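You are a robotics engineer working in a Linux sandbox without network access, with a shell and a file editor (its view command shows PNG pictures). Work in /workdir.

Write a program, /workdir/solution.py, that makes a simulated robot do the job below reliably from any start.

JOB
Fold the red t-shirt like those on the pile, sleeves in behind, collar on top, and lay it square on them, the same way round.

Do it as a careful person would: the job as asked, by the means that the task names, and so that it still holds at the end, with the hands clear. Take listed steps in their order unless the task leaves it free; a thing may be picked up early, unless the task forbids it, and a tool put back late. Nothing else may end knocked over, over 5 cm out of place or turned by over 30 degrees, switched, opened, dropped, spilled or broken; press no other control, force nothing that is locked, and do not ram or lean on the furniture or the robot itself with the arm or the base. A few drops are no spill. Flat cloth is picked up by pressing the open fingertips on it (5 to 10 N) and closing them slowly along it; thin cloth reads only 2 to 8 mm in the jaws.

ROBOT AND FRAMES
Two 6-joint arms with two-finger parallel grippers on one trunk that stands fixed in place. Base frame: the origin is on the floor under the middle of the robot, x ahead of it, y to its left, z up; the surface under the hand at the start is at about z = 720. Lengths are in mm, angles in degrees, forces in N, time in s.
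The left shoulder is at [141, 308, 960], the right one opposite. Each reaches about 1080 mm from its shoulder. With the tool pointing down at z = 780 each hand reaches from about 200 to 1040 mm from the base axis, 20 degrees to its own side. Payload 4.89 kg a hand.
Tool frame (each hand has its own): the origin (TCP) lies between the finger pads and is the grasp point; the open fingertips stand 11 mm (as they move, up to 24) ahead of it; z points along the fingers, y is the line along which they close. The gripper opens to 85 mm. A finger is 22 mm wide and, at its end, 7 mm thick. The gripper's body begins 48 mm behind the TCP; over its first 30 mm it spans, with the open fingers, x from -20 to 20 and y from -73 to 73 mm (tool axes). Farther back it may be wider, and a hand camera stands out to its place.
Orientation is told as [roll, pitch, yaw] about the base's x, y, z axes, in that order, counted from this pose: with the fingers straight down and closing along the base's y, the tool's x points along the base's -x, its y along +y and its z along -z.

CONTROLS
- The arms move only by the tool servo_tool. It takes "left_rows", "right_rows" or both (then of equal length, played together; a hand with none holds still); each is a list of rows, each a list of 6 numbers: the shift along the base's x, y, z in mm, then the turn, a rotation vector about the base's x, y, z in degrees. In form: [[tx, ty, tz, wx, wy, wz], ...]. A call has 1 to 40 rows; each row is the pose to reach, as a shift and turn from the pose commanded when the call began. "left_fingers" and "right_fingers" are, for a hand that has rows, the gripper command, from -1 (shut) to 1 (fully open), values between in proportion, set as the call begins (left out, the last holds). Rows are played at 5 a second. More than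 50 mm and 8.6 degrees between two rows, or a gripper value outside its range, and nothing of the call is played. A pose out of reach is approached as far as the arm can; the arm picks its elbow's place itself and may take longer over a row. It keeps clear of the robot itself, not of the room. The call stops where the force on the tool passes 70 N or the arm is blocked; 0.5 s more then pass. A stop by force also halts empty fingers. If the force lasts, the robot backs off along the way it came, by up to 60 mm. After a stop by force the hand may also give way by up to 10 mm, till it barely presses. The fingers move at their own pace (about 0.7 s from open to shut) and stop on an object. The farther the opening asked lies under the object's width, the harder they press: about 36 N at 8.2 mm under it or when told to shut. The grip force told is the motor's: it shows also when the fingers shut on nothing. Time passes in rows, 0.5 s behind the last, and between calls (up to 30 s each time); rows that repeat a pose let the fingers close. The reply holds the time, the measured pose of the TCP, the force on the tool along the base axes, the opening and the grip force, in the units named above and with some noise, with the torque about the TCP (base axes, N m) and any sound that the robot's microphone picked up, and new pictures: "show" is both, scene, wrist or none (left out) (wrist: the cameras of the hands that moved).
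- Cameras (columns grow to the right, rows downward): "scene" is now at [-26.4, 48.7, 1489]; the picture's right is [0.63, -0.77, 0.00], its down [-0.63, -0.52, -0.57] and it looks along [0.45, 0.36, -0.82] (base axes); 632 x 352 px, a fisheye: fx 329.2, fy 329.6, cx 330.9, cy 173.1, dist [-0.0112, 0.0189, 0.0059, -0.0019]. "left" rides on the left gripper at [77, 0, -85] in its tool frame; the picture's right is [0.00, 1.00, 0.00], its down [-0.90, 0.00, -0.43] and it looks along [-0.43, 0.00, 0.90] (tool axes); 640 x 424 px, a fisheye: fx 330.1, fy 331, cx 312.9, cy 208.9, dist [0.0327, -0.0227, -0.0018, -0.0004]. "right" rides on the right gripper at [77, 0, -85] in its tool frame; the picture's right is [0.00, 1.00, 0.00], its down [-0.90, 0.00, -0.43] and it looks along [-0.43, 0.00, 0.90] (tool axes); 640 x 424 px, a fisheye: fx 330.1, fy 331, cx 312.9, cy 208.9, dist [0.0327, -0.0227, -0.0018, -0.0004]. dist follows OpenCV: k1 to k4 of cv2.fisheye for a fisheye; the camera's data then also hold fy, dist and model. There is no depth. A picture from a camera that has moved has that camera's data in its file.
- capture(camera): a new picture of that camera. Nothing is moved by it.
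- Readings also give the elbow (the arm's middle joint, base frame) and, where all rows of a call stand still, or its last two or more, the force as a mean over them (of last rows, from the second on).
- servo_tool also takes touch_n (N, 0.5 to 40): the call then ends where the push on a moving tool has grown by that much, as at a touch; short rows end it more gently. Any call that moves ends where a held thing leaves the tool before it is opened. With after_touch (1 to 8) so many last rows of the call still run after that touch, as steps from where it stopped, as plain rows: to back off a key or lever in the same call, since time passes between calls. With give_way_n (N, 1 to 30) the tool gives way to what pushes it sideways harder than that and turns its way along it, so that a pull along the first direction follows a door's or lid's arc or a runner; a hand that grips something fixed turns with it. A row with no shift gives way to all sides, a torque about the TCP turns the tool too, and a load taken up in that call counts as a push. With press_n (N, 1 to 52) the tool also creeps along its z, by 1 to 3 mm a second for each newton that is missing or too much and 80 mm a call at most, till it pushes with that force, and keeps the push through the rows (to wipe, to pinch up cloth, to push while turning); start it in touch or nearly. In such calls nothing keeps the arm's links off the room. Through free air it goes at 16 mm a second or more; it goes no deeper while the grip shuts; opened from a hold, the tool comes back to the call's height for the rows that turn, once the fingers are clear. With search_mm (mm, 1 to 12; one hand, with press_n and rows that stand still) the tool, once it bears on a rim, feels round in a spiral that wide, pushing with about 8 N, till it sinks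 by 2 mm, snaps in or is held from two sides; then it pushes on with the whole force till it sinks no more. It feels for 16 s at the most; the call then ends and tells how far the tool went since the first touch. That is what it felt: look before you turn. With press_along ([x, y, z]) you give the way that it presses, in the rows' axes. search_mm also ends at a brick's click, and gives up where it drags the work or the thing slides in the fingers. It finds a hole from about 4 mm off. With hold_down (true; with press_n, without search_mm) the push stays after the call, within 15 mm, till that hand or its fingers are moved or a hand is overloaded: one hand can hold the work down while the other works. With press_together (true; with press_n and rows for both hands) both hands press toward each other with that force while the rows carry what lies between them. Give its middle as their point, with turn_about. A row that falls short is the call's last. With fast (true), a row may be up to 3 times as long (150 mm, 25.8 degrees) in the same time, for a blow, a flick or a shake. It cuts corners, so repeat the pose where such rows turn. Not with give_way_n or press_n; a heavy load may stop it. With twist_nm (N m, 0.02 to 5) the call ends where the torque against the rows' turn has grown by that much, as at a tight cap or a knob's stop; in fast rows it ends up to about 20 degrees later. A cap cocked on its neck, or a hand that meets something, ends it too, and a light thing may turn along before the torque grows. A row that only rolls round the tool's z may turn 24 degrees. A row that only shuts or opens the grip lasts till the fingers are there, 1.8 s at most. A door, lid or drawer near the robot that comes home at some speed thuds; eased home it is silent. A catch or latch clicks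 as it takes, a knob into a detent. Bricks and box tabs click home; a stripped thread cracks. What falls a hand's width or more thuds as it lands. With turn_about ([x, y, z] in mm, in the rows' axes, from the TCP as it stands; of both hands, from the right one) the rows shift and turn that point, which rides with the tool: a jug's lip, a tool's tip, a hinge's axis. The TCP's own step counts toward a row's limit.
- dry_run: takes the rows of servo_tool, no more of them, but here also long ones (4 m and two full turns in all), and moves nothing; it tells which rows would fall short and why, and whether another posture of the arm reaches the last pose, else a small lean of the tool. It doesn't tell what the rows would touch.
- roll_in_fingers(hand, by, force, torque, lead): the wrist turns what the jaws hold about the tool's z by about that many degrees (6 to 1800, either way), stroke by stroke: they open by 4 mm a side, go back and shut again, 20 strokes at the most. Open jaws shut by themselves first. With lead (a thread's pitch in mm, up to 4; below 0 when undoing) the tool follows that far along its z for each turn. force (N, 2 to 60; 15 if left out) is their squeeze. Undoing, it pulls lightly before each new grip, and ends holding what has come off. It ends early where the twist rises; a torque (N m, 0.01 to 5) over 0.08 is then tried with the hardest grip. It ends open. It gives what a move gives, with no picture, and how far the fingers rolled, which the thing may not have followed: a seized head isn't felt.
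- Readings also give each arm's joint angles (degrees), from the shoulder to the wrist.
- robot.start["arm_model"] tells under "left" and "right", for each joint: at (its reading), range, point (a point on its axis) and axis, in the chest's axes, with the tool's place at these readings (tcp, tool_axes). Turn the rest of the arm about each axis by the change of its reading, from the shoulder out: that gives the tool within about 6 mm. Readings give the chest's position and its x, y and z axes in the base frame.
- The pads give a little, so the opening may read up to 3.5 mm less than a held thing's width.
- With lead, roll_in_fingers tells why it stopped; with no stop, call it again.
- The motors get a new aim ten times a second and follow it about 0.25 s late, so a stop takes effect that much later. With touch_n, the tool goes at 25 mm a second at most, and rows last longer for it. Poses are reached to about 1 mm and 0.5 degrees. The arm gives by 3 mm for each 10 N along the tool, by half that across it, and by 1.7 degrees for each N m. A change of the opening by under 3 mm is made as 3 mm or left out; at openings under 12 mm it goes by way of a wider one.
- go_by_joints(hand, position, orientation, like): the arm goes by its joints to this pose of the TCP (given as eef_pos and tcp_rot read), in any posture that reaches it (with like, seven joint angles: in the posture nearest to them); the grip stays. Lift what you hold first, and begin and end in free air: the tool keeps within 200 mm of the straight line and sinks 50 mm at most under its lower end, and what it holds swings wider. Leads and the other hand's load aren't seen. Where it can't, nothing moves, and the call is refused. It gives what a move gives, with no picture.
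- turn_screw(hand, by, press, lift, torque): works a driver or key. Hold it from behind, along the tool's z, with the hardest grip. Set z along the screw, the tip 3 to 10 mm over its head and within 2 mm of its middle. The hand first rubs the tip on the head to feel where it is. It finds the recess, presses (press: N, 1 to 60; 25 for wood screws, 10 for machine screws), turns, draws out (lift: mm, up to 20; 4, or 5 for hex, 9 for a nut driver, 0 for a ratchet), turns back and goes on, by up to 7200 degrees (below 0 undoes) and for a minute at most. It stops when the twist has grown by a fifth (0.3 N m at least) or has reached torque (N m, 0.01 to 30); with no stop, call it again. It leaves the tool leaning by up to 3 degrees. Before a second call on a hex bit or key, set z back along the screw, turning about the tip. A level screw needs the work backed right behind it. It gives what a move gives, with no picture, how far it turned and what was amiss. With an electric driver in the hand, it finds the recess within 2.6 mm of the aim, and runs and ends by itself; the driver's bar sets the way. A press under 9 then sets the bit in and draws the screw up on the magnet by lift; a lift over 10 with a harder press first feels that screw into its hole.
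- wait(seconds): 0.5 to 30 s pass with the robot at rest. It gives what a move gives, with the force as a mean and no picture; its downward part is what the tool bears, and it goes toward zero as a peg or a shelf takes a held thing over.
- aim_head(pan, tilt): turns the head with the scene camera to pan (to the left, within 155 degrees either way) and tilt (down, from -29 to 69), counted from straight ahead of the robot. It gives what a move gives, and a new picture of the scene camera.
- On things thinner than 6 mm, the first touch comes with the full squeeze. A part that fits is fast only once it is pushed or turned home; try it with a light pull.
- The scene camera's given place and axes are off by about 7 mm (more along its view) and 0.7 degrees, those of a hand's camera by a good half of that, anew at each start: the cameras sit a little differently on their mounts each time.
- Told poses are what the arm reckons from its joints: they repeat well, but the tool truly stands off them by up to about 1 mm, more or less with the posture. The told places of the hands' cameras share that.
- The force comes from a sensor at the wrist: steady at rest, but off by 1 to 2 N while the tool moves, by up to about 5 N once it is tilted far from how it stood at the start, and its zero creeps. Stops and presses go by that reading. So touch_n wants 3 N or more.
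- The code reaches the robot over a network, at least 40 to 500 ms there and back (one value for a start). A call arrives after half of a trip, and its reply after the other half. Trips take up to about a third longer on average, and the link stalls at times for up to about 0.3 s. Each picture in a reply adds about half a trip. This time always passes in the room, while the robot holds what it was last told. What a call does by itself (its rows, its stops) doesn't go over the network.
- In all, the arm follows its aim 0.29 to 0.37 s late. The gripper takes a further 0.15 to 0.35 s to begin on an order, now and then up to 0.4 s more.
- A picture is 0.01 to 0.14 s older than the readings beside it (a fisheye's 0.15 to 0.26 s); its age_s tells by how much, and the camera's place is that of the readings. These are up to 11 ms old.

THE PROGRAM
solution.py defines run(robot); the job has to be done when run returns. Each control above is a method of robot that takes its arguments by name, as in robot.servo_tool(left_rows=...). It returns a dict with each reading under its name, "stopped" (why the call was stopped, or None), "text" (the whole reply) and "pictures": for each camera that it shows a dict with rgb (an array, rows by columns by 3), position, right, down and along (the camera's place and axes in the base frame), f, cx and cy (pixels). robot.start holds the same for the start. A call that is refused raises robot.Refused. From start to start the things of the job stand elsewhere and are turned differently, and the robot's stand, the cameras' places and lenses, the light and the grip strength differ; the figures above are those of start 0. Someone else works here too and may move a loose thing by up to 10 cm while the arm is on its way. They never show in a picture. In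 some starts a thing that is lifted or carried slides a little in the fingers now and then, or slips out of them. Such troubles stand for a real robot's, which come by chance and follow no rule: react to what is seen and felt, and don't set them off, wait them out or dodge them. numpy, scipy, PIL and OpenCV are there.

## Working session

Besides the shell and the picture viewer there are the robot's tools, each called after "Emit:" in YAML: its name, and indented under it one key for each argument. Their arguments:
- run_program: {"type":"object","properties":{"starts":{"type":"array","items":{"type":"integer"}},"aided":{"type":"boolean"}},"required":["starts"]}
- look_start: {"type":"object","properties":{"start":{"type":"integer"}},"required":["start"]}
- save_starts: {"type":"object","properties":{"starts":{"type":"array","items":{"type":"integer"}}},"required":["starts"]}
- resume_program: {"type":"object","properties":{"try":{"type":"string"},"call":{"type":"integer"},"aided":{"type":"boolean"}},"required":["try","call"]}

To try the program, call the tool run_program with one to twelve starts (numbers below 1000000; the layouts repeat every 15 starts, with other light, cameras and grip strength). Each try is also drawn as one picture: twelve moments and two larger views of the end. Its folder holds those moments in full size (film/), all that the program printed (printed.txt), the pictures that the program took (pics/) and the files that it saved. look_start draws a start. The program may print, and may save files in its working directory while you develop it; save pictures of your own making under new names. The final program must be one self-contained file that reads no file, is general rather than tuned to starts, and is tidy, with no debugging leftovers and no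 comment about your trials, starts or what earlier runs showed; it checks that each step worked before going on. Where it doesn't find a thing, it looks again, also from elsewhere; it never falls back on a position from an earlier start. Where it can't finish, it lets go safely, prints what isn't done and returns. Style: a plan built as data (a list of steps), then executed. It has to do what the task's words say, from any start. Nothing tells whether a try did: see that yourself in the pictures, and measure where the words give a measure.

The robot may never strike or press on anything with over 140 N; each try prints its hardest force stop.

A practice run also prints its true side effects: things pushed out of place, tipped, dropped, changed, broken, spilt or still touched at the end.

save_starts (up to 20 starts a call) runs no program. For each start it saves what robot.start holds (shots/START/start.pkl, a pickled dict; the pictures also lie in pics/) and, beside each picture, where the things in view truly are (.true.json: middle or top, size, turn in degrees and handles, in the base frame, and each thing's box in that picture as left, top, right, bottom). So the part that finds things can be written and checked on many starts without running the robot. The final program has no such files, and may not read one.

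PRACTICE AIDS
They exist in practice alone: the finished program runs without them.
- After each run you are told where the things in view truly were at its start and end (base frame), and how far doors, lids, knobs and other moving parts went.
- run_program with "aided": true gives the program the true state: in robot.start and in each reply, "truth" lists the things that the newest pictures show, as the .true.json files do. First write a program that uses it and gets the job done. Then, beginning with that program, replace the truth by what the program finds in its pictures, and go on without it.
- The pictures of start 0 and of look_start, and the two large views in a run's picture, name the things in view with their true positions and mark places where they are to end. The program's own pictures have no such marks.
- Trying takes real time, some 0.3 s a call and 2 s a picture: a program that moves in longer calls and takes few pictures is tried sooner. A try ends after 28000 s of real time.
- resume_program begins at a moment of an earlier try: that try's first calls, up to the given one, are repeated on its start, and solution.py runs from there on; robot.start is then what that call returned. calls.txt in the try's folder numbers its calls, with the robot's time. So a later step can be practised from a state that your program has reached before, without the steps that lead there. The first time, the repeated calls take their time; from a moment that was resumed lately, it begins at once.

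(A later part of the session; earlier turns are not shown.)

```bash
cd /workdir && cat src/40_vision.py src/45_shapes.py
```

```text
# ---------------------------------------------------------------- pictures

def box_corners(x, y, z):
    return np.array(list(itertools.product(x, y, z)), float)


class Picture:
    """A fisheye picture and the camera that took it."""

    GRIPPER = [box_corners((-14, 14), (s * 37, s * 58), (-30, 16)) for s in (1, -1)] \
        + [box_corners((-20, 20), (s * 28, s * 76), (-60, -20)) for s in (1, -1)] \
        + [box_corners((-22, 22), (-80, 80), (-80, -52))]

    def __init__(self, data, hand_pose=None):
        self.rgb = np.asarray(data["rgb"])
        self.origin = np.array(data["position"], float)
        self.axes = np.array([data["right"], data["down"], data["along"]], float)
        self.focal = np.array([data["f"], data.get("fy", data["f"])])
        self.centre = np.array([data["cx"], data["cy"]])
        self.dist = np.r_[np.array(data.get("dist", np.zeros(4)))[::-1], 1.0]
        self.clear = np.zeros(self.rgb.shape[:2], np.uint8)
        cv2.circle(self.clear, tuple(self.centre.astype(int)), int(self.focal[0]), 1, -1)
        self.clear[[0, -1]] = self.clear[:, [0, -1]] = 0
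        if hand_pose is not None:
            for box in self.GRIPPER:
                shadow = self.project(hand_pose[:3] + box @ tool_axes(hand_pose).T)
                cv2.fillConvexPoly(self.clear, cv2.convexHull(shadow.astype(np.int32)), 0)

    def _bent(self, angle):
        return angle * np.polyval(self.dist, angle ** 2)

    def project(self, points):
        v = (points - self.origin) @ self.axes.T
        radius = norm(v[..., :2]) + 1e-9
        angle = np.minimum(np.arctan2(radius, v[..., 2]), 1.45)
        return self.centre + self.focal * v[..., :2] * (self._bent(angle) / radius)[..., None]

    def rays(self, pixels):
        q = (pixels - self.centre) / self.focal
        angle = bent = norm(q)
        for _ in range(6):
            angle = angle + bent - self._bent(angle)
        return np.concatenate([unit(q) * np.sin(angle)[..., None], np.cos(angle)[..., None]], -1) @ self.axes

    def on_plane(self, pixels, z):
        rays = self.rays(pixels)
        return self.origin[:2] + rays[..., :2] * ((z - self.origin[2]) / rays[..., 2:])


class TopView:
    """Pictures laid out on a level plane, rows along x and columns along y; earlier pictures lie on top."""

    def __init__(self, pictures, middle, half, z, cell):
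        self.cell, self.origin = cell, np.asarray(middle, float) - half
        ticks = np.arange(0, 2 * half, cell)
        points = np.stack(np.meshgrid(ticks + self.origin[0], ticks + self.origin[1], [z], indexing="ij"), -1)[:, :, 0]
        self.rgb = np.zeros(points.shape, np.uint8)
        self.seen = np.zeros(points.shape[:2], bool)
        for picture in pictures:
            pixels = picture.project(points).astype(np.float32)
            fresh = (cv2.remap(picture.clear, pixels, None, cv2.INTER_NEAREST) > 0) & ~self.seen
            self.rgb[fresh] = cv2.remap(picture.rgb, pixels, None, cv2.INTER_LINEAR)[fresh]
            self.seen |= fresh
        self.colours, self.grid = Colours(self.rgb), points[..., :2]

    def place(self, cells):
        return self.origin + self.cell * np.asarray(cells, float)

    def cells(self, places):
        return (np.asarray(places) - self.origin) / self.cell

    def points(self, mask):
        return self.place(np.argwhere(mask))

    def sample(self, values, places):
        cells = np.moveaxis(self.cells(places), -1, 0)
        return ndimage.map_coordinates(values, cells, output=float, order=1, mode="nearest")

    def cut_off(self, mask):
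        """The places where a patch runs out of sight."""
        return self.points(mask & ndimage.binary_dilation(~self.seen, iterations=3, border_value=1))

    def outline(self, mask):
        contours, _ = cv2.findContours(mask.astype(np.uint8), cv2.RETR_EXTERNAL, cv2.CHAIN_APPROX_NONE)
        ring = self.place(max(contours, key=len)[:, 0, ::-1])
        ring = ndimage.gaussian_filter1d(ring, 1.5, axis=0, mode="wrap")
        if dot(left_of(ring), np.roll(ring, -1, 0)).sum() < 0:
            ring = ring[::-1]
        return Outline(resampled(np.vstack([ring, ring[:1]]), Outline.STEP)[:-1])


def resampled(line, step):
    length = np.r_[0, np.cumsum(norm(np.diff(line, axis=0)))]
    ticks = np.linspace(0, length[-1], max(int(round(length[-1] / step)), 1) + 1)
    return np.stack([np.interp(ticks, length, part) for part in line.T], -1)


class Colours:
    """Sorts the cells of a view by colour, relative to how the mat looks in it."""

    def __init__(self, rgb):
        smooth = cv2.GaussianBlur(rgb.astype(np.float32) / 255, (0, 0), 0.8)
        self.hue, self.saturation, self.value = hue, saturation, value = np.moveaxis(
            cv2.cvtColor(smooth, cv2.COLOR_RGB2HSV), -1, 0)
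        self.red = (abs(wrap(hue + 3)) < 19) & (saturation > 0.28) & (value > 0.08)
        blue = (abs(hue - 214) < 19) & (saturation > 0.2) & (value > 0.08)
        mat_hue, mat_saturation = (np.median(hue[blue]), np.percentile(saturation[blue], 70)) if blue.any() else (210, 0.5)
        self.mat = (abs(hue - mat_hue) < 12) & (saturation > 0.68 * mat_saturation) & (value > 0.08)
        self.dyed = (abs(wrap(hue - mat_hue)) > 13) & (saturation > 0.3) & (value > 0.15) & ~self.red


def largest_patch(mask, cleaning=1):
    labels, count = ndimage.label(ndimage.binary_opening(mask, iterations=cleaning))
    if count == 0:
        return labels > 0
    return labels == 1 + np.argmax(np.bincount(labels.ravel())[1:])


def hull_of(mask):
    hull = np.zeros(mask.shape, np.uint8)
    cv2.fillConvexPoly(hull, cv2.convexHull(cv2.findNonZero(mask.astype(np.uint8))), 1)
    return hull > 0


# ---------------------------------------------------------------- shapes

class Frame:
    """A place on the table with a direction: `along` runs that way and `across` to its left."""

    def __init__(self, origin, forward):
        self.origin, self.forward = np.asarray(origin, float), np.asarray(forward, float)

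    def local(self, xy):
        return np.stack([dot(xy - self.origin, self.forward), dot(xy - self.origin, left_of(self.forward))], -1)

    def at(self, along, across=0.0):
        along, across = np.asarray(along)[..., None], np.asarray(across)[..., None]
        return self.origin + along * self.forward + across * left_of(self.forward)


class Rectangle(Frame):
    def __init__(self, middle, forward, length, width):
        super().__init__(middle, forward)
        self.size = np.array([length, width])

    def distance(self, xy):
        outside = abs(self.local(xy)) - self.size / 2
        return norm(np.maximum(outside, 0)) + np.minimum(outside.max(-1), 0)

    def corners(self):
        return self.at(*(self.size / 2 * [[1, 1], [-1, 1], [-1, -1], [1, -1]]).T)

    def facing(self, direction):
        """The same rectangle, with the side that lies most nearly that way as its front."""
        turns = int(np.round(wrap(bearing(direction) - bearing(self.forward)) / 90))
        return Rectangle(self.origin, heading(bearing(self.forward) + 90 * turns), *np.roll(self.size, turns))

    @staticmethod
    def fitted(ring):
        """The rectangle that most of an outline runs along."""
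        middle, size, angle = cv2.minAreaRect(ring.astype(np.float32))
        fit = np.r_[middle, angle, size]
        for slack in (12.0, 3.0):
            fit = optimize.least_squares(lambda q: Rectangle(q[:2], heading(q[2]), *q[3:]).distance(ring), fit,
                                         loss="cauchy", f_scale=slack).x
        return Rectangle(fit[:2], heading(fit[2]), *fit[3:])

    def reaching(self, ring):
        """The same rectangle with its front moved to the foremost point of an outline."""
        back, front = -self.size[0] / 2, self.local(ring)[:, 0].max()
        return Rectangle(self.at((back + front) / 2), self.forward, front - back, self.size[1])


def folded_shape(ring):
    """The rectangle round a folded shirt, whose front is the side with the hollow of the neck."""
    box = Rectangle.fitted(ring)
    sides = [box.facing(heading(bearing(box.forward) + turn)) for turn in (0, 90, 180, 270)]

    def hollow(side):
        along, across = side.local(ring).T
        near, share = along > side.size[0] / 4, abs(across) / side.size[1]
        return along[near & (share > 0.2) & (share < 0.36)].max(initial=0) - along[near & (share < 0.08)].max(initial=0)

    return max(sides, key=hollow).reaching(ring)


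class Outline:
    """A closed, counter-clockwise line of points STEP apart."""

    STEP = 4.0

    def __init__(self, ring):
        self.ring, self.tree = ring, cKDTree(ring)
        self.outward = -left_of(unit(np.roll(ring, -2, 0) - np.roll(ring, 2, 0)))
        self.before = bearing(np.roll(ring, 2, 0) - np.roll(ring, 10, 0))
        self.after = bearing(np.roll(ring, -10, 0) - np.roll(ring, -2, 0))
        self.turn = wrap(bearing(np.roll(ring, -7, 0) - ring) - bearing(ring - np.roll(ring, 7, 0)))
        self.corners = np.flatnonzero((self.turn > 35) & (self.turn == ndimage.maximum_filter1d(self.turn, 11, mode="wrap")))

    def nearest(self, xy):
        return self.ring[self.tree.query(xy)[1]]

    def farthest(self, direction):
        return self.ring[np.argmax(self.ring @ direction)]


class Pattern:
    """The outline of the shirt lying flat, in a frame that runs from the middle of the hem to the collar."""

    HEM, ARMPIT, CUFF, TIP, HORN, NAPE = np.array([(0, 160), (262, 160), (238, 203), (320, 250), (428, 54), (412, 0)], float)

    def __init__(self):
        seam = (self.TIP + self.HORN) / 2
        half = [("hem", (0, 0), self.HEM), ("side", self.HEM, self.ARMPIT - (40, 0)),
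                ("cuff", self.CUFF, self.TIP), ("sleeve", self.TIP, seam), ("shoulder", seam, self.HORN),
                ("neck", self.HORN, self.NAPE)]
        points, outward, parts = [], [], []
        for (name, start, end), side in itertools.product(half, (1, -1)):
            line = resampled(np.array([start, end], float), 9.0)
            points.append((line[1:] + line[:-1]) / 2 * (1, side))
            outward += [left_of(unit(line[-1] - line[0])) * (1, side)] * len(points[-1])
            parts += [(name, side)] * len(points[-1])
        self.points, self.outward, self.parts = np.vstack(points), np.array(outward), parts

    def chosen(self, names, sides=(1, -1)):
        return np.array([name in names and side in sides for name, side in self.parts])

    def _agreement(self, outline, origins, angles, use):
        frames = Frame(origins[:, None], heading(angles)[:, None])
        points = frames.at(*self.points[use].T)
        outward = frames.at(*self.outward[use].T) - frames.origin
        distance, index = outline.tree.query(points)
        facing = np.clip((dot(outward, outline.outward[index]) - 0.6) / 0.25, 0, 1)
        return points, outward, dot(outline.ring[index] - points, outward), distance, facing

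    def agreement(self, outline, frame, use, slack=8.0):
        """Which share of these parts of the pattern runs along the outline."""
        *_, distance, facing = self._agreement(outline, frame.origin[None], bearing(frame.forward)[None], use)
        return float(np.mean(facing * np.exp(-(distance / slack) ** 4)))

    def _settled(self, outline, origins, angles, use):
        for slack in (25, 25, 20, 15, 12, 9, 7, 7):
            points, outward, off, distance, facing = self._agreement(outline, origins, angles, use)
            weight = facing * np.exp(-(distance / slack) ** 2)
            centres = points.mean(1)
            effect = np.dstack([outward, dot(left_of(points - centres[:, None]), outward) / 200])
            normal = np.einsum("hn,hni,hnj->hij", weight, effect, effect) + 0.3 * np.eye(3)
            step = np.linalg.solve(normal, np.einsum("hn,hni,hn->hi", weight, effect, off)[..., None])[..., 0]
            origins = origins + step[:, :2] + left_of(origins - centres) * step[:, 2:] / 200
            angles = angles + np.degrees(step[:, 2] / 200)
        return origins, angles

    def refit(self, outline, frame, use):
        """The frame near this one in which these parts of the pattern lie on the outline."""
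        origins, angles = self._settled(outline, frame.origin[None], bearing(frame.forward)[None], use)
        return Frame(origins[0], heading(angles[0]))

    def match(self, outline, anchors, use, stray):
        """Lay parts of the pattern on the outline, trying each anchor on each corner. Gives the best frame and score."""
        origins, angles = [], []
        for (anchor, before, after), corner in itertools.product(anchors, outline.corners):
            for angle in (outline.before[corner] - bearing(anchor - before), outline.after[corner] - bearing(after - anchor)):
                origins.append(outline.ring[corner] - Frame((0, 0), heading(angle)).at(*anchor))
                angles.append(angle)
        if not angles:
            return Frame(outline.ring[0], (1, 0)), 0.0
        origins, angles = self._settled(outline, np.array(origins), np.array(angles), use)
        *_, distance, facing = self._agreement(outline, origins, angles, use)
        scores = np.mean(facing * np.exp(-(distance / 8.0) ** 4), 1)
        along, across = np.moveaxis(Frame(origins[:, None], heading(angles)[:, None]).local(outline.ring), -1, 0)
        scores -= np.mean(stray(along, across), 1)
        best = np.argmax(scores)
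        return Frame(origins[best], heading(angles[best])), float(scores[best])

    @staticmethod
    def _anchor(corner, toward_hem, toward_neck, side):
        corner, before, after = (np.array(p) * (1, side) for p in (corner, toward_neck, toward_hem))
        return (corner, before, after) if side > 0 else (corner, after, before)

    def find_hem(self, outline):
        anchors = [self._anchor(self.HEM, (0, 0), self.ARMPIT, side) for side in (1, -1)]
        return self.match(outline, anchors, self.chosen(("hem", "side")),
                          lambda along, across: 2 * ((along < -20) | (along < 170) & (abs(across) > self.HEM[1] + 25)))

    def find_sleeve(self, outline):
        """The frame, score and side of the sleeve that best shows with its shoulder and the neck."""
        found = []
        for side in (1, -1):
            use = self.chosen(("cuff", "sleeve", "shoulder"), (side,)) | self.chosen(("neck",))
            anchors = [self._anchor(self.TIP, self.CUFF, self.HORN, side), self._anchor(self.CUFF, self.ARMPIT, self.TIP, side)]
            found.append(self.match(outline, anchors, use, lambda along, across: along > self.HORN[0] + 30) + (side,))
        return max(found, key=lambda match: match[1])
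```

```bash
cd /workdir && cat src/50_eyes.py src/60_handling.py
```

```text
# ---------------------------------------------------------------- looking

class Shirt:
    """The red shirt as a view from above shows it."""

    def __init__(self, view):
        colours, self.view = view.colours, view
        red = largest_patch(colours.red)
        if red.sum() * view.cell ** 2 < 8000:
            raise Trouble("the red shirt is not in sight")
        pale = (colours.saturation < 0.24) | (abs(colours.hue - 45) < 20)
        printed = pale & hull_of(red) & (colours.value > 0.9 * np.median(colours.value[red]))
        printed = ndimage.binary_opening(printed, iterations=2)
        self.mask = ndimage.binary_fill_holes(largest_patch(red | ndimage.binary_dilation(printed)))
        self.points, self.outline = view.points(self.mask), view.outline(self.mask)
        self.area = len(self.points) * view.cell ** 2
        self.print_area = (printed & self.mask).sum() * view.cell ** 2
        self.middle = (self.points.min(0) + self.points.max(0)) / 2

    def inside(self, tip, by=18.0):
        """A place just inside a tip of the outline, and the way that the tip points."""
        out = unit(tip - self.points[norm(self.points - tip) < 45].mean(0))
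        return tip - by * out, out

    def bulk(self, tip):
        """Which share of the ground round a tip is covered: little where a thin corner sticks out."""
        return np.sum(norm(self.points - tip) < 55) * self.view.cell ** 2 / (np.pi * 55 ** 2)


class Eyes:
    """Takes pictures with the hands' cameras and finds things in them."""

    def __init__(self, hands):
        self.hands, self.room = hands, hands.room
        start = hands.reading["pictures"]
        self.mount = {hand: (start[hand]["position"] - hands.at[hand][:3]) @ tool_axes(hands.at[hand])
                      for hand in HANDS}
        self.error = {hand: np.zeros(2) for hand in HANDS}

    def picture(self, hand):
        at = self.hands.at[hand]
        picture = Picture(self.hands.robot.capture(camera=hand)["pictures"][hand], at)
        picture.origin[:2] -= self.error[hand] @ [heading(at[3]), heading(at[3] + 90)]
        return picture

    def pose_with_camera_at(self, hand, xy, z, yaw, lean=(0.0, 0.0)):
        p = pose(xy, z, yaw, lean)
        p[:2] -= (tool_axes(p) @ self.mount[hand])[:2]
        return p

    def within_reach(self, hand, xy, reach=560.0):
        base = self.hands.arms[hand].base[:2]
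        return base + unit(xy - base) * np.clip(norm(xy - base), 300, reach)

    def look_pose(self, hand, target, forward, aside=0.0, z=LOOK_Z):
        """A pose that has the target in the middle of the part of the picture that the fingers leave free."""
        height = z + 85 - TABLE
        camera = self.within_reach(hand, target - 0.2 * height * forward + aside * left_of(forward),
                                   560 + 0.8 * (LOOK_Z - z))
        slant = unit(target - camera) * np.degrees(np.arctan2(norm(target - camera), height))
        p = self.pose_with_camera_at(hand, camera, z, bearing(forward), slant - 17 * forward)
        return self.hands.arms[hand].leaning_to_reach(p)

    def look(self, target):
        """A picture of a place from either hand; the one from more nearly above comes first."""
        forward = unit(target)
        options = [{hand: self.look_pose(hand, target, forward, apart * self.hands.arms[hand].side) for hand in HANDS}
                   for apart in (120, 160, 210, 280, 360)]
        goals = max(options, key=lambda option: min(self.room.for_hands(option), 5))
        self.hands.travel(goals, grips=dict.fromkeys(HANDS, OPEN))
        return sorted(map(self.picture, HANDS), key=lambda picture: norm(picture.origin[:2] - target))

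    def look_closely(self, target, hand, forward=None, z=1130.0):
        """One picture from nearer by, with the other hand out of the way."""
        forward = unit(target - self.hands.arms[hand].base[:2]) if forward is None else forward
        self.hands.travel({hand: self.look_pose(hand, target, forward, z=z), other(hand): self.hands.rest_pose(other(hand))},
                          grips=dict.fromkeys(HANDS, OPEN))
        return self.picture(hand)

    def look_round(self):
        """Pictures of the whole work surface."""
        pictures = []
        for back, turn in ((0, 0), (35, 0), (0, -45)):
            goals = {hand: self.hands.rest_pose(hand) for hand in HANDS}
            for hand, goal in goals.items():
                goal[2:] += [-2 * back, turn * self.hands.arms[hand].side, *(-back * heading(goal[3]))]
            self.hands.travel(goals, grips=dict.fromkeys(HANDS, OPEN))
            pictures += map(self.picture, HANDS)
        return pictures

    def spot_shirt(self, pictures):
        """Roughly where the shirt is: the largest red patch that lies on or against the mat."""
        view = TopView(pictures, self.room.middle, 900, TABLE, 4.0)
        near_mat = ndimage.distance_transform_edt(~largest_patch(view.colours.mat, 2)) * view.cell < 150
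        points = view.points(largest_patch(view.colours.red & near_mat))
        return points.mean(0) if len(points) * view.cell ** 2 > 3000 else None

    def shirt(self, near, z=TABLE + 4):
        """The whole shirt from above. Looks again if it isn't where expected or is cut off."""
        for _ in range(4):
            pictures = self.look(near)
            try:
                shirt = Shirt(TopView(pictures, near, 480, z, 2.0))
            except Trouble:
                found = self.spot_shirt(pictures + self.look_round())
                near = self.room.middle if found is None else found
                continue
            if norm(shirt.middle - near) > 90:
                near = shirt.middle
                continue
            cut = shirt.view.cut_off(shirt.mask)
            if len(cut):
                shirt = Shirt(TopView(pictures + self.look((cut.mean(0) + near) / 2), shirt.middle, 480, z, 2.0))
            return shirt
        raise Trouble("the red shirt is not in sight")

    def mat(self, pictures):
        """The rectangle that most pictures show as mat."""
        votes = 0
        for picture in pictures:
            view = TopView([picture], self.room.middle, 1000, TABLE, 4.0)
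            counts = view.seen & (norm(view.grid - picture.origin[:2]) < 850) & (view.grid[..., 0] > PLATE_FRONT - 20)
            votes = votes + counts * np.where(view.colours.mat, 1.0, -0.7)
        patch = largest_patch(votes > 0, 4)
        if patch.sum() * view.cell ** 2 < 3e5:
            raise Trouble("the mat is not in sight")
        return Rectangle.fitted(view.outline(patch).ring)

    def top_of_pile(self, pictures, near, half, z, cell):
        """The view, and the patch of it that the uppermost folded shirt fills."""
        view = TopView(pictures, near, half, z, cell)
        dyed = view.colours.dyed & (self.room.mat.distance(view.grid) < 15)
        patch = largest_patch(dyed, int(16 / cell))
        if patch.sum() * cell ** 2 < 8000:
            raise Trouble("the pile is not in sight")
        alike = abs(wrap(view.colours.hue - np.median(view.colours.hue[patch]))) < 30
        return view, ndimage.binary_fill_holes(largest_patch(dyed & alike, 2))

    def pile(self, near, hand):
        """The uppermost folded shirt, with its collar to the front."""
        for _ in range(4):
            picture = self.look_closely(near, hand)
            view, patch = self.top_of_pile([picture], near, 320, self.room.pile_top - 6, 1.5)
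            ring = view.outline(patch).ring
            if len(view.cut_off(patch)) or norm(ring.mean(0) - near) > 60:
                near = ring.mean(0)
                continue
            return folded_shape(ring)
        raise Trouble("the pile is not wholly in sight")

    def calibrate(self, hand, landmark):
        """Find by how much a camera misplaces things: turned about itself, it has to see the shirt stay put."""
        camera = self.within_reach(hand, landmark - 170 * unit(landmark - self.hands.arms[hand].base[:2]), 580)
        yaws = bearing(landmark - camera) + np.array([-45.0, 45.0])
        found = []
        for yaw in yaws:
            self.hands.travel({hand: self.pose_with_camera_at(hand, camera, LOOK_Z, yaw),
                               other(hand): self.hands.rest_pose(other(hand))})
            view = TopView([self.picture(hand)], landmark, 300, TABLE, 1.5)
            found.append(view.points(largest_patch(view.colours.red)))
        if min(map(len, found)) > 1000 and abs(len(found[0]) / len(found[1]) - 1) < 0.04:
            turns = [np.array([heading(yaw), heading(yaw + 90)]).T for yaw in yaws]
            error = np.linalg.solve(turns[0] - turns[1], found[0].mean(0) - found[1].mean(0))
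            if norm(error) < 16:
                self.error[hand] += error


# ---------------------------------------------------------------- handling cloth

class Handling:
    """Pinches cloth up, drapes it and lets go of it."""

    PINCH = 40.0     # the opening at which the fingers are set on cloth

    def __init__(self, hands):
        self.hands, self.room, self.arms = hands, hands.room, hands.arms

    def either_way(self, hand, path):
        """A path as it is for the two ways round that a hand can hold the same thing."""
        azimuth = self.arms[hand].azimuth(path[0, :2])
        nearer = azimuth + wrap(path[0, 3] - azimuth, 180)
        return [path + [0, 0, 0, yaw - path[0, 3], 0, 0] for yaw in (nearer, nearer - np.copysign(180, nearer - azimuth))]

    def share_out(self, *paths, lean=True):
        """Give each path to the hand, and the way round, that leaves the most room. Gives that room too."""
        best = None
        for hands in itertools.permutations(HANDS, len(paths)):
            for ways in itertools.product(*map(self.either_way, hands, paths)):
                given = {hand: self.arms[hand].leaning_to_reach(way) if lean else way for hand, way in zip(hands, ways)}
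                room = self.room.for_hands(given).min()
                awkward = sum(0.03 * abs(way[0, 3] - self.arms[hand].azimuth(way[0, :2])) + 0.002 * norm(way[0, :2] - self.arms[hand].base[:2])
                              + 1.5 * norm(given[hand][:, 4:] - way[:, 4:]).max() for hand, way in zip(hands, ways))
                if best is None or min(room, 35) - awkward > best[0]:
                    best = min(room, 35) - awkward, given, room
        return best[1:]

    def pinch(self, poses, shirt, opening=PINCH):
        """Press the open fingertips on the cloth and shut them. Gives what each pair of jaws reads."""
        hands = self.hands
        floors = {hand: self.room.floor(p[:2]) + fingertip_reach(opening) for hand, p in poses.items()}
        hands.travel({hand: raised(poses[hand], floors[hand] + 70) if hand in poses else hands.rest_pose(hand) for hand in HANDS},
                     grips=dict.fromkeys(poses, opening))
        self.check_unmoved(poses, shirt)
        hands.move({hand: [raised(p, floors[hand] + 24)] for hand, p in poses.items()})
        lowest = TABLE + fingertip_reach(opening)
        for hand, p in poses.items():
            hands.move({hand: [raised(p, lowest - 4)]}, speed=25, touch_n=6)
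        hands.move({hand: [raised(hands.at[hand], max(hands.at[hand][2], lowest + 3))] for hand in poses},
                   grips=dict.fromkeys(poses, 0.0))
        if hands.reading["stopped"]:
            hands.grip(dict.fromkeys(poses, 0.0))
        held = {hand: hands.opening(hand) for hand in poses}
        if min(held.values()) < 1.0:
            raise Trouble("the fingers shut on nothing")
        return held

    def check_unmoved(self, poses, shirt):
        pass

    def carry(self, paths, speed=220.0, **options):
        if self.room.for_hands({hand: np.array(path) for hand, path in paths.items()}).min() < -25:
            raise Trouble("there is no room for this move")
        if not self.hands.move(paths, speed, **options):
            raise Trouble("a move with the shirt was stopped")

    def let_go(self, directions, opening=45.0, sweep=40.0):
        """Open the fingers and brush them out over the edge that they held, which flattens it."""
        paths = {}
        for hand, direction in directions.items():
            at = self.hands.at[hand]
            out = at + np.r_[sweep * direction, 0, 0, 0, 0]
            paths[hand] = [at] * 4 + [out, raised(out, out[2] + 90)]
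        self.hands.move(paths, speed=160, grips=dict.fromkeys(paths, opening))

    def lay_out(self, shirt, tip):
        """Lift the shirt by one tip and draw it out on the mat. Gives the way that it was drawn."""
        room, (grip, out) = self.room, shirt.inside(tip, 20)
        end, angle = room.places()
        way = heading(angle)
        cloth = np.min([room.for_cloth(end - back * way) - wide
                        for back, wide in ((0, 60), (150, 120), (300, 140), (450, 120), (580, 50))], 0)
        end, angle, way, cloth = (part[cloth > min(cloth.max() - 30, -10)] for part in (end, angle, way, cloth))
        best = None
        for hand, arm in self.arms.items():
            yaw = arm.azimuth(end) + wrap(angle - arm.azimuth(end), 180)
            last, high = pose(end, TABLE + 32, yaw), arm.leaning_to_reach(pose(end - 540 * way, TABLE + 540, yaw))
            tail = end - 430 * way
            rooms = np.min([cloth, room.for_hands({hand: last}), room.for_hands({hand: high}) + 30,
                            room.for_hands({other(hand): pose(tail, TABLE + 24, self.arms[other(hand)].azimuth(tail))})], 0)
            for (first,) in self.either_way(hand, pose([grip], TABLE + 24, bearing(out))):
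                first = arm.leaning_to_reach(first)
                score = (np.minimum(rooms, min(room.for_hands({hand: first}), 40)) - 0.02 * norm(high[:, :2] - grip)
                         - 0.03 * abs(yaw - first[3]) - 0.1 * norm(high[:, 4:]) - 2 * norm(first[4:]))
                i = np.argmax(score)
                if best is None or score[i] > best[0]:
                    best = score[i], hand, first, high[i], last[i], way[i]
        _, hand, first, high, last, way = best
        if room.for_hands({hand: first}) < -10:
            raise Trouble("no hand gets at this tip")
        self.pinch({hand: first}, shirt, 45)
        low = last + np.r_[-70 * way, 18, 0, 0, 0]
        down = self.arms[hand].leaning_to_reach(high + np.outer(np.linspace(0, 1, 5)[1:], low - high))
        self.carry({hand: np.vstack([self.hands.swing(hand, raised(self.hands.at[hand], 900), high, 0), high, high, down, last])}, 240)
        self.let_go({hand: way})
        return Frame(last[:2], -way)

    def spread(self, shirt, grips, span, drop, flip=None, wanted=None):
        """Lift the shirt by two places, pull it taut between them and draw it out on the mat.

        `span` is about how far apart they will be and `drop` how far the shirt hangs. `flip` says whether
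        it is to be turned over, and `wanted` rates frames in which it could come to lie. Gives that frame.
        """
        hands, room = self.hands, self.room
        given, clear = self.share_out(*[pose([xy], TABLE + 24, yaw) for xy, yaw in grips])
        if clear < -5:
            raise Trouble("the hands don't get at both places")
        first = {hand: given[hand][0] for hand in HANDS}
        between = first["left"][:2] - first["right"][:2]
        start, line, gap = first["right"][:2] + between / 2, bearing(between), norm(between)
        line = 90 + wrap(line - 90)

        def pair(middle, z, angle, width):
            return {hand: arm.leaning_to_reach(pose(middle + arm.side * width / 2 * heading(angle), z, first[hand][3] + angle - line))
                    for hand, arm in self.arms.items()}

        def through(*pairs):
            return {hand: [poses[hand] for poses in pairs] for hand in HANDS}

        run, top = drop + 70, TABLE + drop + 60
        lying = np.sign(dot(shirt.points.mean(0) - start, heading(line - 90)))
        best = None
        for sense in (1, -1) if flip is None else (lying if flip else -lying,):
            end, angle = room.places()
            end, angle = end[abs(angle - 90) < 100], angle[abs(angle - 90) < 100]
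            frame = Frame(end, -sense * heading(angle - 90))
            cloth = np.min([room.for_cloth(frame.at(back, wide * side)) for side in (-1, 0, 1)
                            for back, wide in ((0, span / 2), (drop / 3, 200), (drop * 0.7, 250), (drop, 200), (run, 130))], 0)
            keep = cloth > min(cloth.max() - 30, 0)
            frame, angle, cloth = Frame(end[keep], frame.forward[keep]), angle[keep], cloth[keep]
            low, high = pair(frame.at(-40), TABLE + 24, angle, span), pair(frame.at(run), top, angle, span)
            rooms = [cloth, room.for_hands(low), room.for_hands(high) + 30, room.for_hands(pair(frame.at(run), top, angle, gap)) + 30]
            if wanted:
                rooms.append(wanted(frame))
            score = (np.minimum(np.min(rooms, 0), 40) - 0.03 * abs(angle - 90) - 0.02 * abs(angle - line) - 0.01 * norm(frame.at(run) - start)
                     - sum(0.1 * norm(high[hand][:, 4:]) + 0.4 * np.maximum(norm(high[hand][:, 4:]) - 25, 0) + 2 * norm(low[hand][:, 4:]) for hand in HANDS))
            i = np.argmax(score)
            if best is None or score[i] > best[0]:
                best = score[i], Frame(frame.origin[i], frame.forward[i]), angle[i]
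        _, frame, angle = best

        self.pinch(first, shirt)
        above, width = frame.at(run), gap - 10
        self.carry(through(pair(start, HOVER_Z, line, width),
                           *[pair(start + (above - start) * share, np.interp(share, (0, 0.7), (HOVER_Z, top)), line + (angle - line) * share, width)
                             for share in (0.25, 0.5, 0.75, 1.0)]), 240)
        hands.move({hand: [hands.at[hand] + np.r_[arm.side * heading(angle) * max(span + 50 - width, 30) / 2, 0, 0, 0, 0]]
                    for hand, arm in self.arms.items()}, speed=50, touch_n=3.5)
        width = norm(tips_of(hands.at["left"]) - tips_of(hands.at["right"])) - 16
        way = [pair(frame.at(run + (60 - run) * share), top + (TABLE + 50 - top) * share, angle, width)
               for share in (0, 0.25, 0.5, 0.75, 1.0)] + [pair(frame.origin, TABLE + 30, angle, width)]
        for part in ((0, 1), (1, 2), (2, 3), (3, 6)) if VAR.get('show') else ((0, 6),):
            self.carry(through(*way[part[0]:part[1]]), show=VAR.get('show'))
        self.let_go(dict.fromkeys(HANDS, -frame.forward))
        return frame, width

    def turn_over(self, shirt, grips, ends, heights, resting, tilt, opening=PINCH, draw=0.0):
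        """Fold: carry pinched places in arcs of these heights to their ends, which lie `resting` over the mat."""
        share = np.linspace(0, 1, 11)
        for lean in tilt * np.array([1.0, 0.8, 0.6, 0.3, 0.0]):
            paths = []
            for (grip, yaw), end, height in zip(grips, ends, heights):
                xy = grip + np.outer((1 - np.cos(np.pi * share)) / 2, end - grip)
                z = TABLE + 3 + (resting - 3) * share + (height - resting / 2) * np.sin(np.pi * share)
                paths.append(with_tips_at(xy, z, yaw, np.outer(share, -lean * unit(end - grip))))
            if self.share_out(*paths, lean=False)[1] > 8:
                break
        given, clear = self.share_out(*paths)
        if clear < -5:
            raise Trouble("the hands don't get at this fold")
        self.pinch({hand: path[0] for hand, path in given.items()}, shirt, opening)
        self.carry({hand: path[1:] for hand, path in given.items()}, 140, show=VAR.get('show'))
        self.let_go({hand: unit(path[-1, :2] - path[0, :2]) for hand, path in given.items()}, opening=opening + 8, sweep=30)

    def tuck(self, shirt, grips, inward, height, back, drag, resting, opening=PINCH):
        """Fold along the line through two places: lift it till the flap hangs free, and lay it down over the flap."""
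        rise, fall = np.linspace(0, 1, 4), np.linspace(1, 0, 7)
        shift = np.r_[back * rise, (back + drag) * fall - drag, -drag - 40]
        z = TABLE + np.r_[height * rise, resting + (height - resting) * fall, 90]
        for tilt in VAR['tilt'] * np.array([1.0, 0.6, 0.3, 0.0]):
            lean = np.outer(np.r_[0 * rise, tilt * (1 - fall), tilt], inward)
            paths = [with_tips_at(grip + np.outer(shift, inward), z, bearing(inward) + 90, lean) for grip in grips]
            if self.share_out(*paths, lean=False)[1] > 8:
                break
        given, clear = self.share_out(*paths)
        log('tuck', tilt, clear)
        if clear < -5:
            raise Trouble("the hands don't get at this fold")
        self.pinch({hand: path[0] for hand, path in given.items()}, shirt, opening)
        self.carry({hand: path[1:5] for hand, path in given.items()}, 160, show='both')
        self.carry({hand: path[5:8] for hand, path in given.items()}, 120, show='both')
        self.carry({hand: path[8:-1] for hand, path in given.items()}, 120, show='scene')
        self.let_go(dict.fromkeys(given, -inward), opening=30, sweep=40)

    def brush(self, strokes, height):
        """Stroke the shut fingertips from start to end, this high over the mat."""
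        paths = [with_tips_at([start, start, end, end], TABLE + np.array([60, height, height, 60]), bearing(end - start) + 90)
                 for start, end in strokes]
        given, clear = self.share_out(*paths)
        if clear < -5:
            raise Trouble("the hands don't get at this stroke")
        self.hands.travel({hand: given[hand][0] if hand in given else self.hands.rest_pose(hand) for hand in HANDS},
                          grips=dict.fromkeys(given, 14.0))
        self.carry({hand: path[1:] for hand, path in given.items()}, 110)
```

```bash
cd /workdir && cat src/70_job.py
```

```text
# ---------------------------------------------------------------- the job

class Job:
    def __init__(self, robot):
        self.hands = Hands(robot)
        self.room, self.eyes, self.handling = self.hands.room, Eyes(self.hands), Handling(self.hands)
        self.pattern = Pattern()
        self.shirt = self.frame = None
        self.tried = 0

    def look(self, near=None, z=TABLE + 4):
        self.shirt = self.eyes.shirt(self.shirt.middle if near is None else near, z)

    def survey(self):
        hands, eyes, room = self.hands, self.eyes, self.room
        start = hands.robot.start["pictures"]
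        pictures = [Picture(start[hand], hands.at[hand]) for hand in HANDS] + [Picture(start["scene"])]
        near = eyes.spot_shirt(pictures)
        if near is not None:
            room.middle = near
        hands.move({hand: [hands.arms[hand].leaning_to_reach(raised(hands.at[hand], 1150))] for hand in HANDS})
        pictures = eyes.look_round()
        room.set_mat(eyes.mat(pictures))
        near = eyes.spot_shirt(pictures)
        near = room.middle if near is None else near
        for hand in HANDS:
            eyes.calibrate(hand, near)
        view, patch = eyes.top_of_pile(pictures, room.middle, 800, TABLE + 35, 4.0)
        room.pile_top = TABLE + 42
        self.find_pile(view.points(patch).mean(0))
        self.look(near)

    def nearest_hand(self, xy):
        return min(HANDS, key=lambda hand: norm(self.hands.arms[hand].base[:2] - xy))

    def find_pile(self, near):
        self.room.pile = self.eyes.pile(near, self.nearest_hand(near))

    def folding_room(self, frame):
        """How much room the hands will have for folding a shirt that lies in this frame."""
        rooms = []
        for first, second, turn in [((20, 140 * side), (280, 210 * side), 0) for side in (1, -1)] \
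                + [((along, 72), (along, -72), 90) for along in (20, 400)]:
            options = []
            for hands in (HANDS, HANDS[::-1]):
                places = frame.at(*first), frame.at(*second)
                options.append(self.room.for_hands({hand: pose(xy, TABLE + 24, self.hands.arms[hand].azimuth(xy) + wrap(
                    bearing(facing - xy) - self.hands.arms[hand].azimuth(xy))) for hand, xy, facing in zip(hands, places, places[::-1])}))
            rooms.append(np.max(options, 0) + 15)
        return np.min(rooms, 0)

    def hold_by_hem(self, frame, flip):
        grips = []
        for side in (1, -1):
            out = unit(frame.at(-1, side) - frame.origin)
            grips.append((self.shirt.outline.nearest(frame.at(0, side * Pattern.HEM[1]) + 25 * out) - VAR['corner_inset'] * out, bearing(out)))
        frame, _ = self.handling.spread(self.shirt, grips, 290, 440, flip=flip, wanted=self.folding_room)
        self.look(frame.at(200))

    def tidy_sleeves(self):
        frame = self.frame
        self.handling.brush([(frame.at(335, side * 135), frame.at(290, side * 275)) for side in (1, -1)], VAR['brush_z'])
        self.look()

    def side_edge(self, side, start, end):
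        along, across = self.frame.local(self.shirt.outline.ring).T
        return np.median(side * across[(along > start) & (along < end) & (side * across > 40)])

    def refit(self, sides):
        outline, chosen = self.shirt.outline, self.pattern.chosen
        self.frame = self.pattern.refit(outline, self.frame, chosen(("hem", "side"), sides))
        self.upper = self.pattern.refit(outline, self.frame, chosen(("shoulder", "sleeve"), sides) | chosen(("neck",)))
        log('frames', self.frame.local(self.upper.at(412)), bearing(self.upper.forward) - bearing(self.frame.forward))

    def fold_under(self, side, drag):
        grips = self.frame.at(15, side * VAR['edge']), self.upper.at(384, side * VAR['edge'])
        inward = -side * left_of(unit(grips[1] - grips[0]))
        self.handling.tuck(self.shirt, grips, inward, VAR['side_up'], VAR['side_up'] - 8, drag, 12, VAR['side_open'])
        self.frame.origin = self.frame.origin - (drag + 10) * inward
        self.look(z=TABLE + 7)

    def fold_half(self):
        ring = self.shirt.outline.ring
        strip = Rectangle.fitted(ring).facing(self.frame.forward).reaching(ring)
        log('strip', strip.size)
        grips = strip.at(strip.size[0] / 2 - VAR['half_len'], np.array([1, -1]) * max(strip.size[1] / 2 - 26, 60))
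        self.handling.tuck(self.shirt, grips, strip.forward, 225, 190, 70, 22, VAR['half_open'])
        self.look(strip.at(40), z=TABLE + 16)
        ring = self.shirt.outline.ring
        self.packet = Rectangle.fitted(ring).facing(strip.forward).reaching(ring)

    def fold_side(self, side, edge, resting, kind):
        frame, ring = self.frame, self.shirt.outline.ring
        along, across = frame.local(ring).T
        hem = np.median(along[(along < 60) & (abs(side * across - 125) < 15)])
        cuff = frame.local(self.shirt.outline.nearest(frame.at(*((Pattern.CUFF + Pattern.TIP) / 2 * (1, side))))) * (1, side)
        seam = self.side_edge(side, 30, 70)
        if kind == 'into':
            grips, yaws, opening, tilt, allow = [(hem + 36, seam - 11), cuff + (6, -12)], (90, 90 + 25 * side), 36, 55, 0
        elif kind == 'small':
            grips, yaws, opening, tilt, allow = [(hem + 14, seam - 10), cuff + (5, -9)], (0, 25 * side), 26, 25, 4
        elif kind == 'corner':
            grips, yaws, opening, tilt, allow = [(hem + 13, seam - 13), cuff + (6, -12)], (-45 * side, 90 + 25 * side), 40, 55, 0
        grips = np.array(grips)
        ends = np.c_[grips[:, 0], 2 * edge - grips[:, 1] + allow]
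        self.handling.turn_over(self.shirt, list(zip(frame.at(*(grips * (1, side)).T), bearing(frame.forward) + np.array(yaws))),
                                frame.at(*(ends * (1, side)).T), VAR['side_h'] * (grips[:, 1] - edge), resting, tilt, opening)
        self.look(z=TABLE + 7)

    def fold_across(self, kind):
        frame, ring = self.frame, self.shirt.outline.ring
        along, across = frame.local(ring).T
        hem, collar = np.median(along[(along < 60) & (abs(across) < 70)]), along.max()
        edges = np.array([side * self.side_edge(side, hem + 25, hem + 70) for side in (1, -1)])
        middle = (self.side_edge(1, collar - 130, collar - 70) - self.side_edge(-1, collar - 130, collar - 70)) / 2
        if kind == 'corner':
            inset, sides, yaws, opening, tilt = 15, edges - (15, -15), (-45, 45), 44, 45
        elif kind == 'small':
            inset, sides, yaws, opening, tilt = 12, edges - (22, -22), (90, 90), 30, 30
        elif kind == 'one':
            inset, sides, yaws, opening, tilt = 12, np.array([edges.mean()]), (0,), 70, 55
        grips = frame.at(hem + inset, sides)
        ends = frame.at(collar - 16 - inset - VAR['cross_allow'], middle + sides - np.mean(sides))
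        self.handling.turn_over(self.shirt, list(zip(grips, bearing(frame.forward) + np.array(yaws))), ends, [VAR['cross_h']] * 2, 26, tilt, opening)
        self.look(frame.at(320), z=TABLE + 12)
        ring = self.shirt.outline.ring
        self.packet = Rectangle.fitted(ring).facing(frame.forward).reaching(ring)

    def drape(self, packet, goal, top, flip, two, tilt=28.0):
        handling, hands = self.handling, self.hands
        length, half = packet.size[0], packet.size[1] / 2 - 22
        inset, opening = VAR['inset'], VAR['opening']
        hang = length - inset - 8
        paths = []
        for across in ((half, -half) if two else (0.0,)):
            grip, yaw = packet.at(inset - length / 2, across), bearing(packet.forward) + 90
            high = top + 24 + hang + 5
            turn = wrap(bearing(goal.forward) - bearing(packet.forward) + 180 * flip)
            way = [pose(grip, TABLE + 24, yaw), pose(grip + 15 * packet.forward, TABLE + 80, yaw),
                   pose(grip + 90 * packet.forward, TABLE + 24 + hang * 0.8, yaw)]
            start, stop = packet.at(inset - length / 2 + 150), goal.at(goal.size[0] / 2 + 15)
            for share in np.linspace(0, 1, 6):
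                frame = Frame(start + (stop - start) * share, heading(bearing(packet.forward) + turn * share))
                way.append(pose(frame.at(0, across), high + 15, yaw + turn * share))
            way.append(way[-1])
            across *= -1 if flip else 1
            last = goal.size[0] / 2 - length + inset + VAR['end_allow']
            for share in np.linspace(0, 1, 7)[1:]:
                lean = tilt * share * goal.forward
                along = goal.size[0] / 2 + 15 + (last - goal.size[0] / 2 - 15) * (share + 0.06 * np.sin(np.pi * share))
                way.append(with_tips_at(goal.at(along, across), top + 20 + (hang - 20) * (1 - share), yaw + turn, lean))
            paths.append(np.array(way))
        given, clear = handling.share_out(*paths)
        log('drape room', clear)
        if clear < -5:
            raise Trouble("the hands don't get at the pile")
        handling.pinch({hand: path[0] for hand, path in given.items()}, self.shirt, opening)
        handling.carry({hand: path[1:10] for hand, path in given.items()}, 150, spin=35, show='scene')
        handling.carry({hand: path[10:] for hand, path in given.items()}, 120, show='scene')
        handling.let_go({hand: -goal.forward for hand in given}, opening=60, sweep=45)
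```

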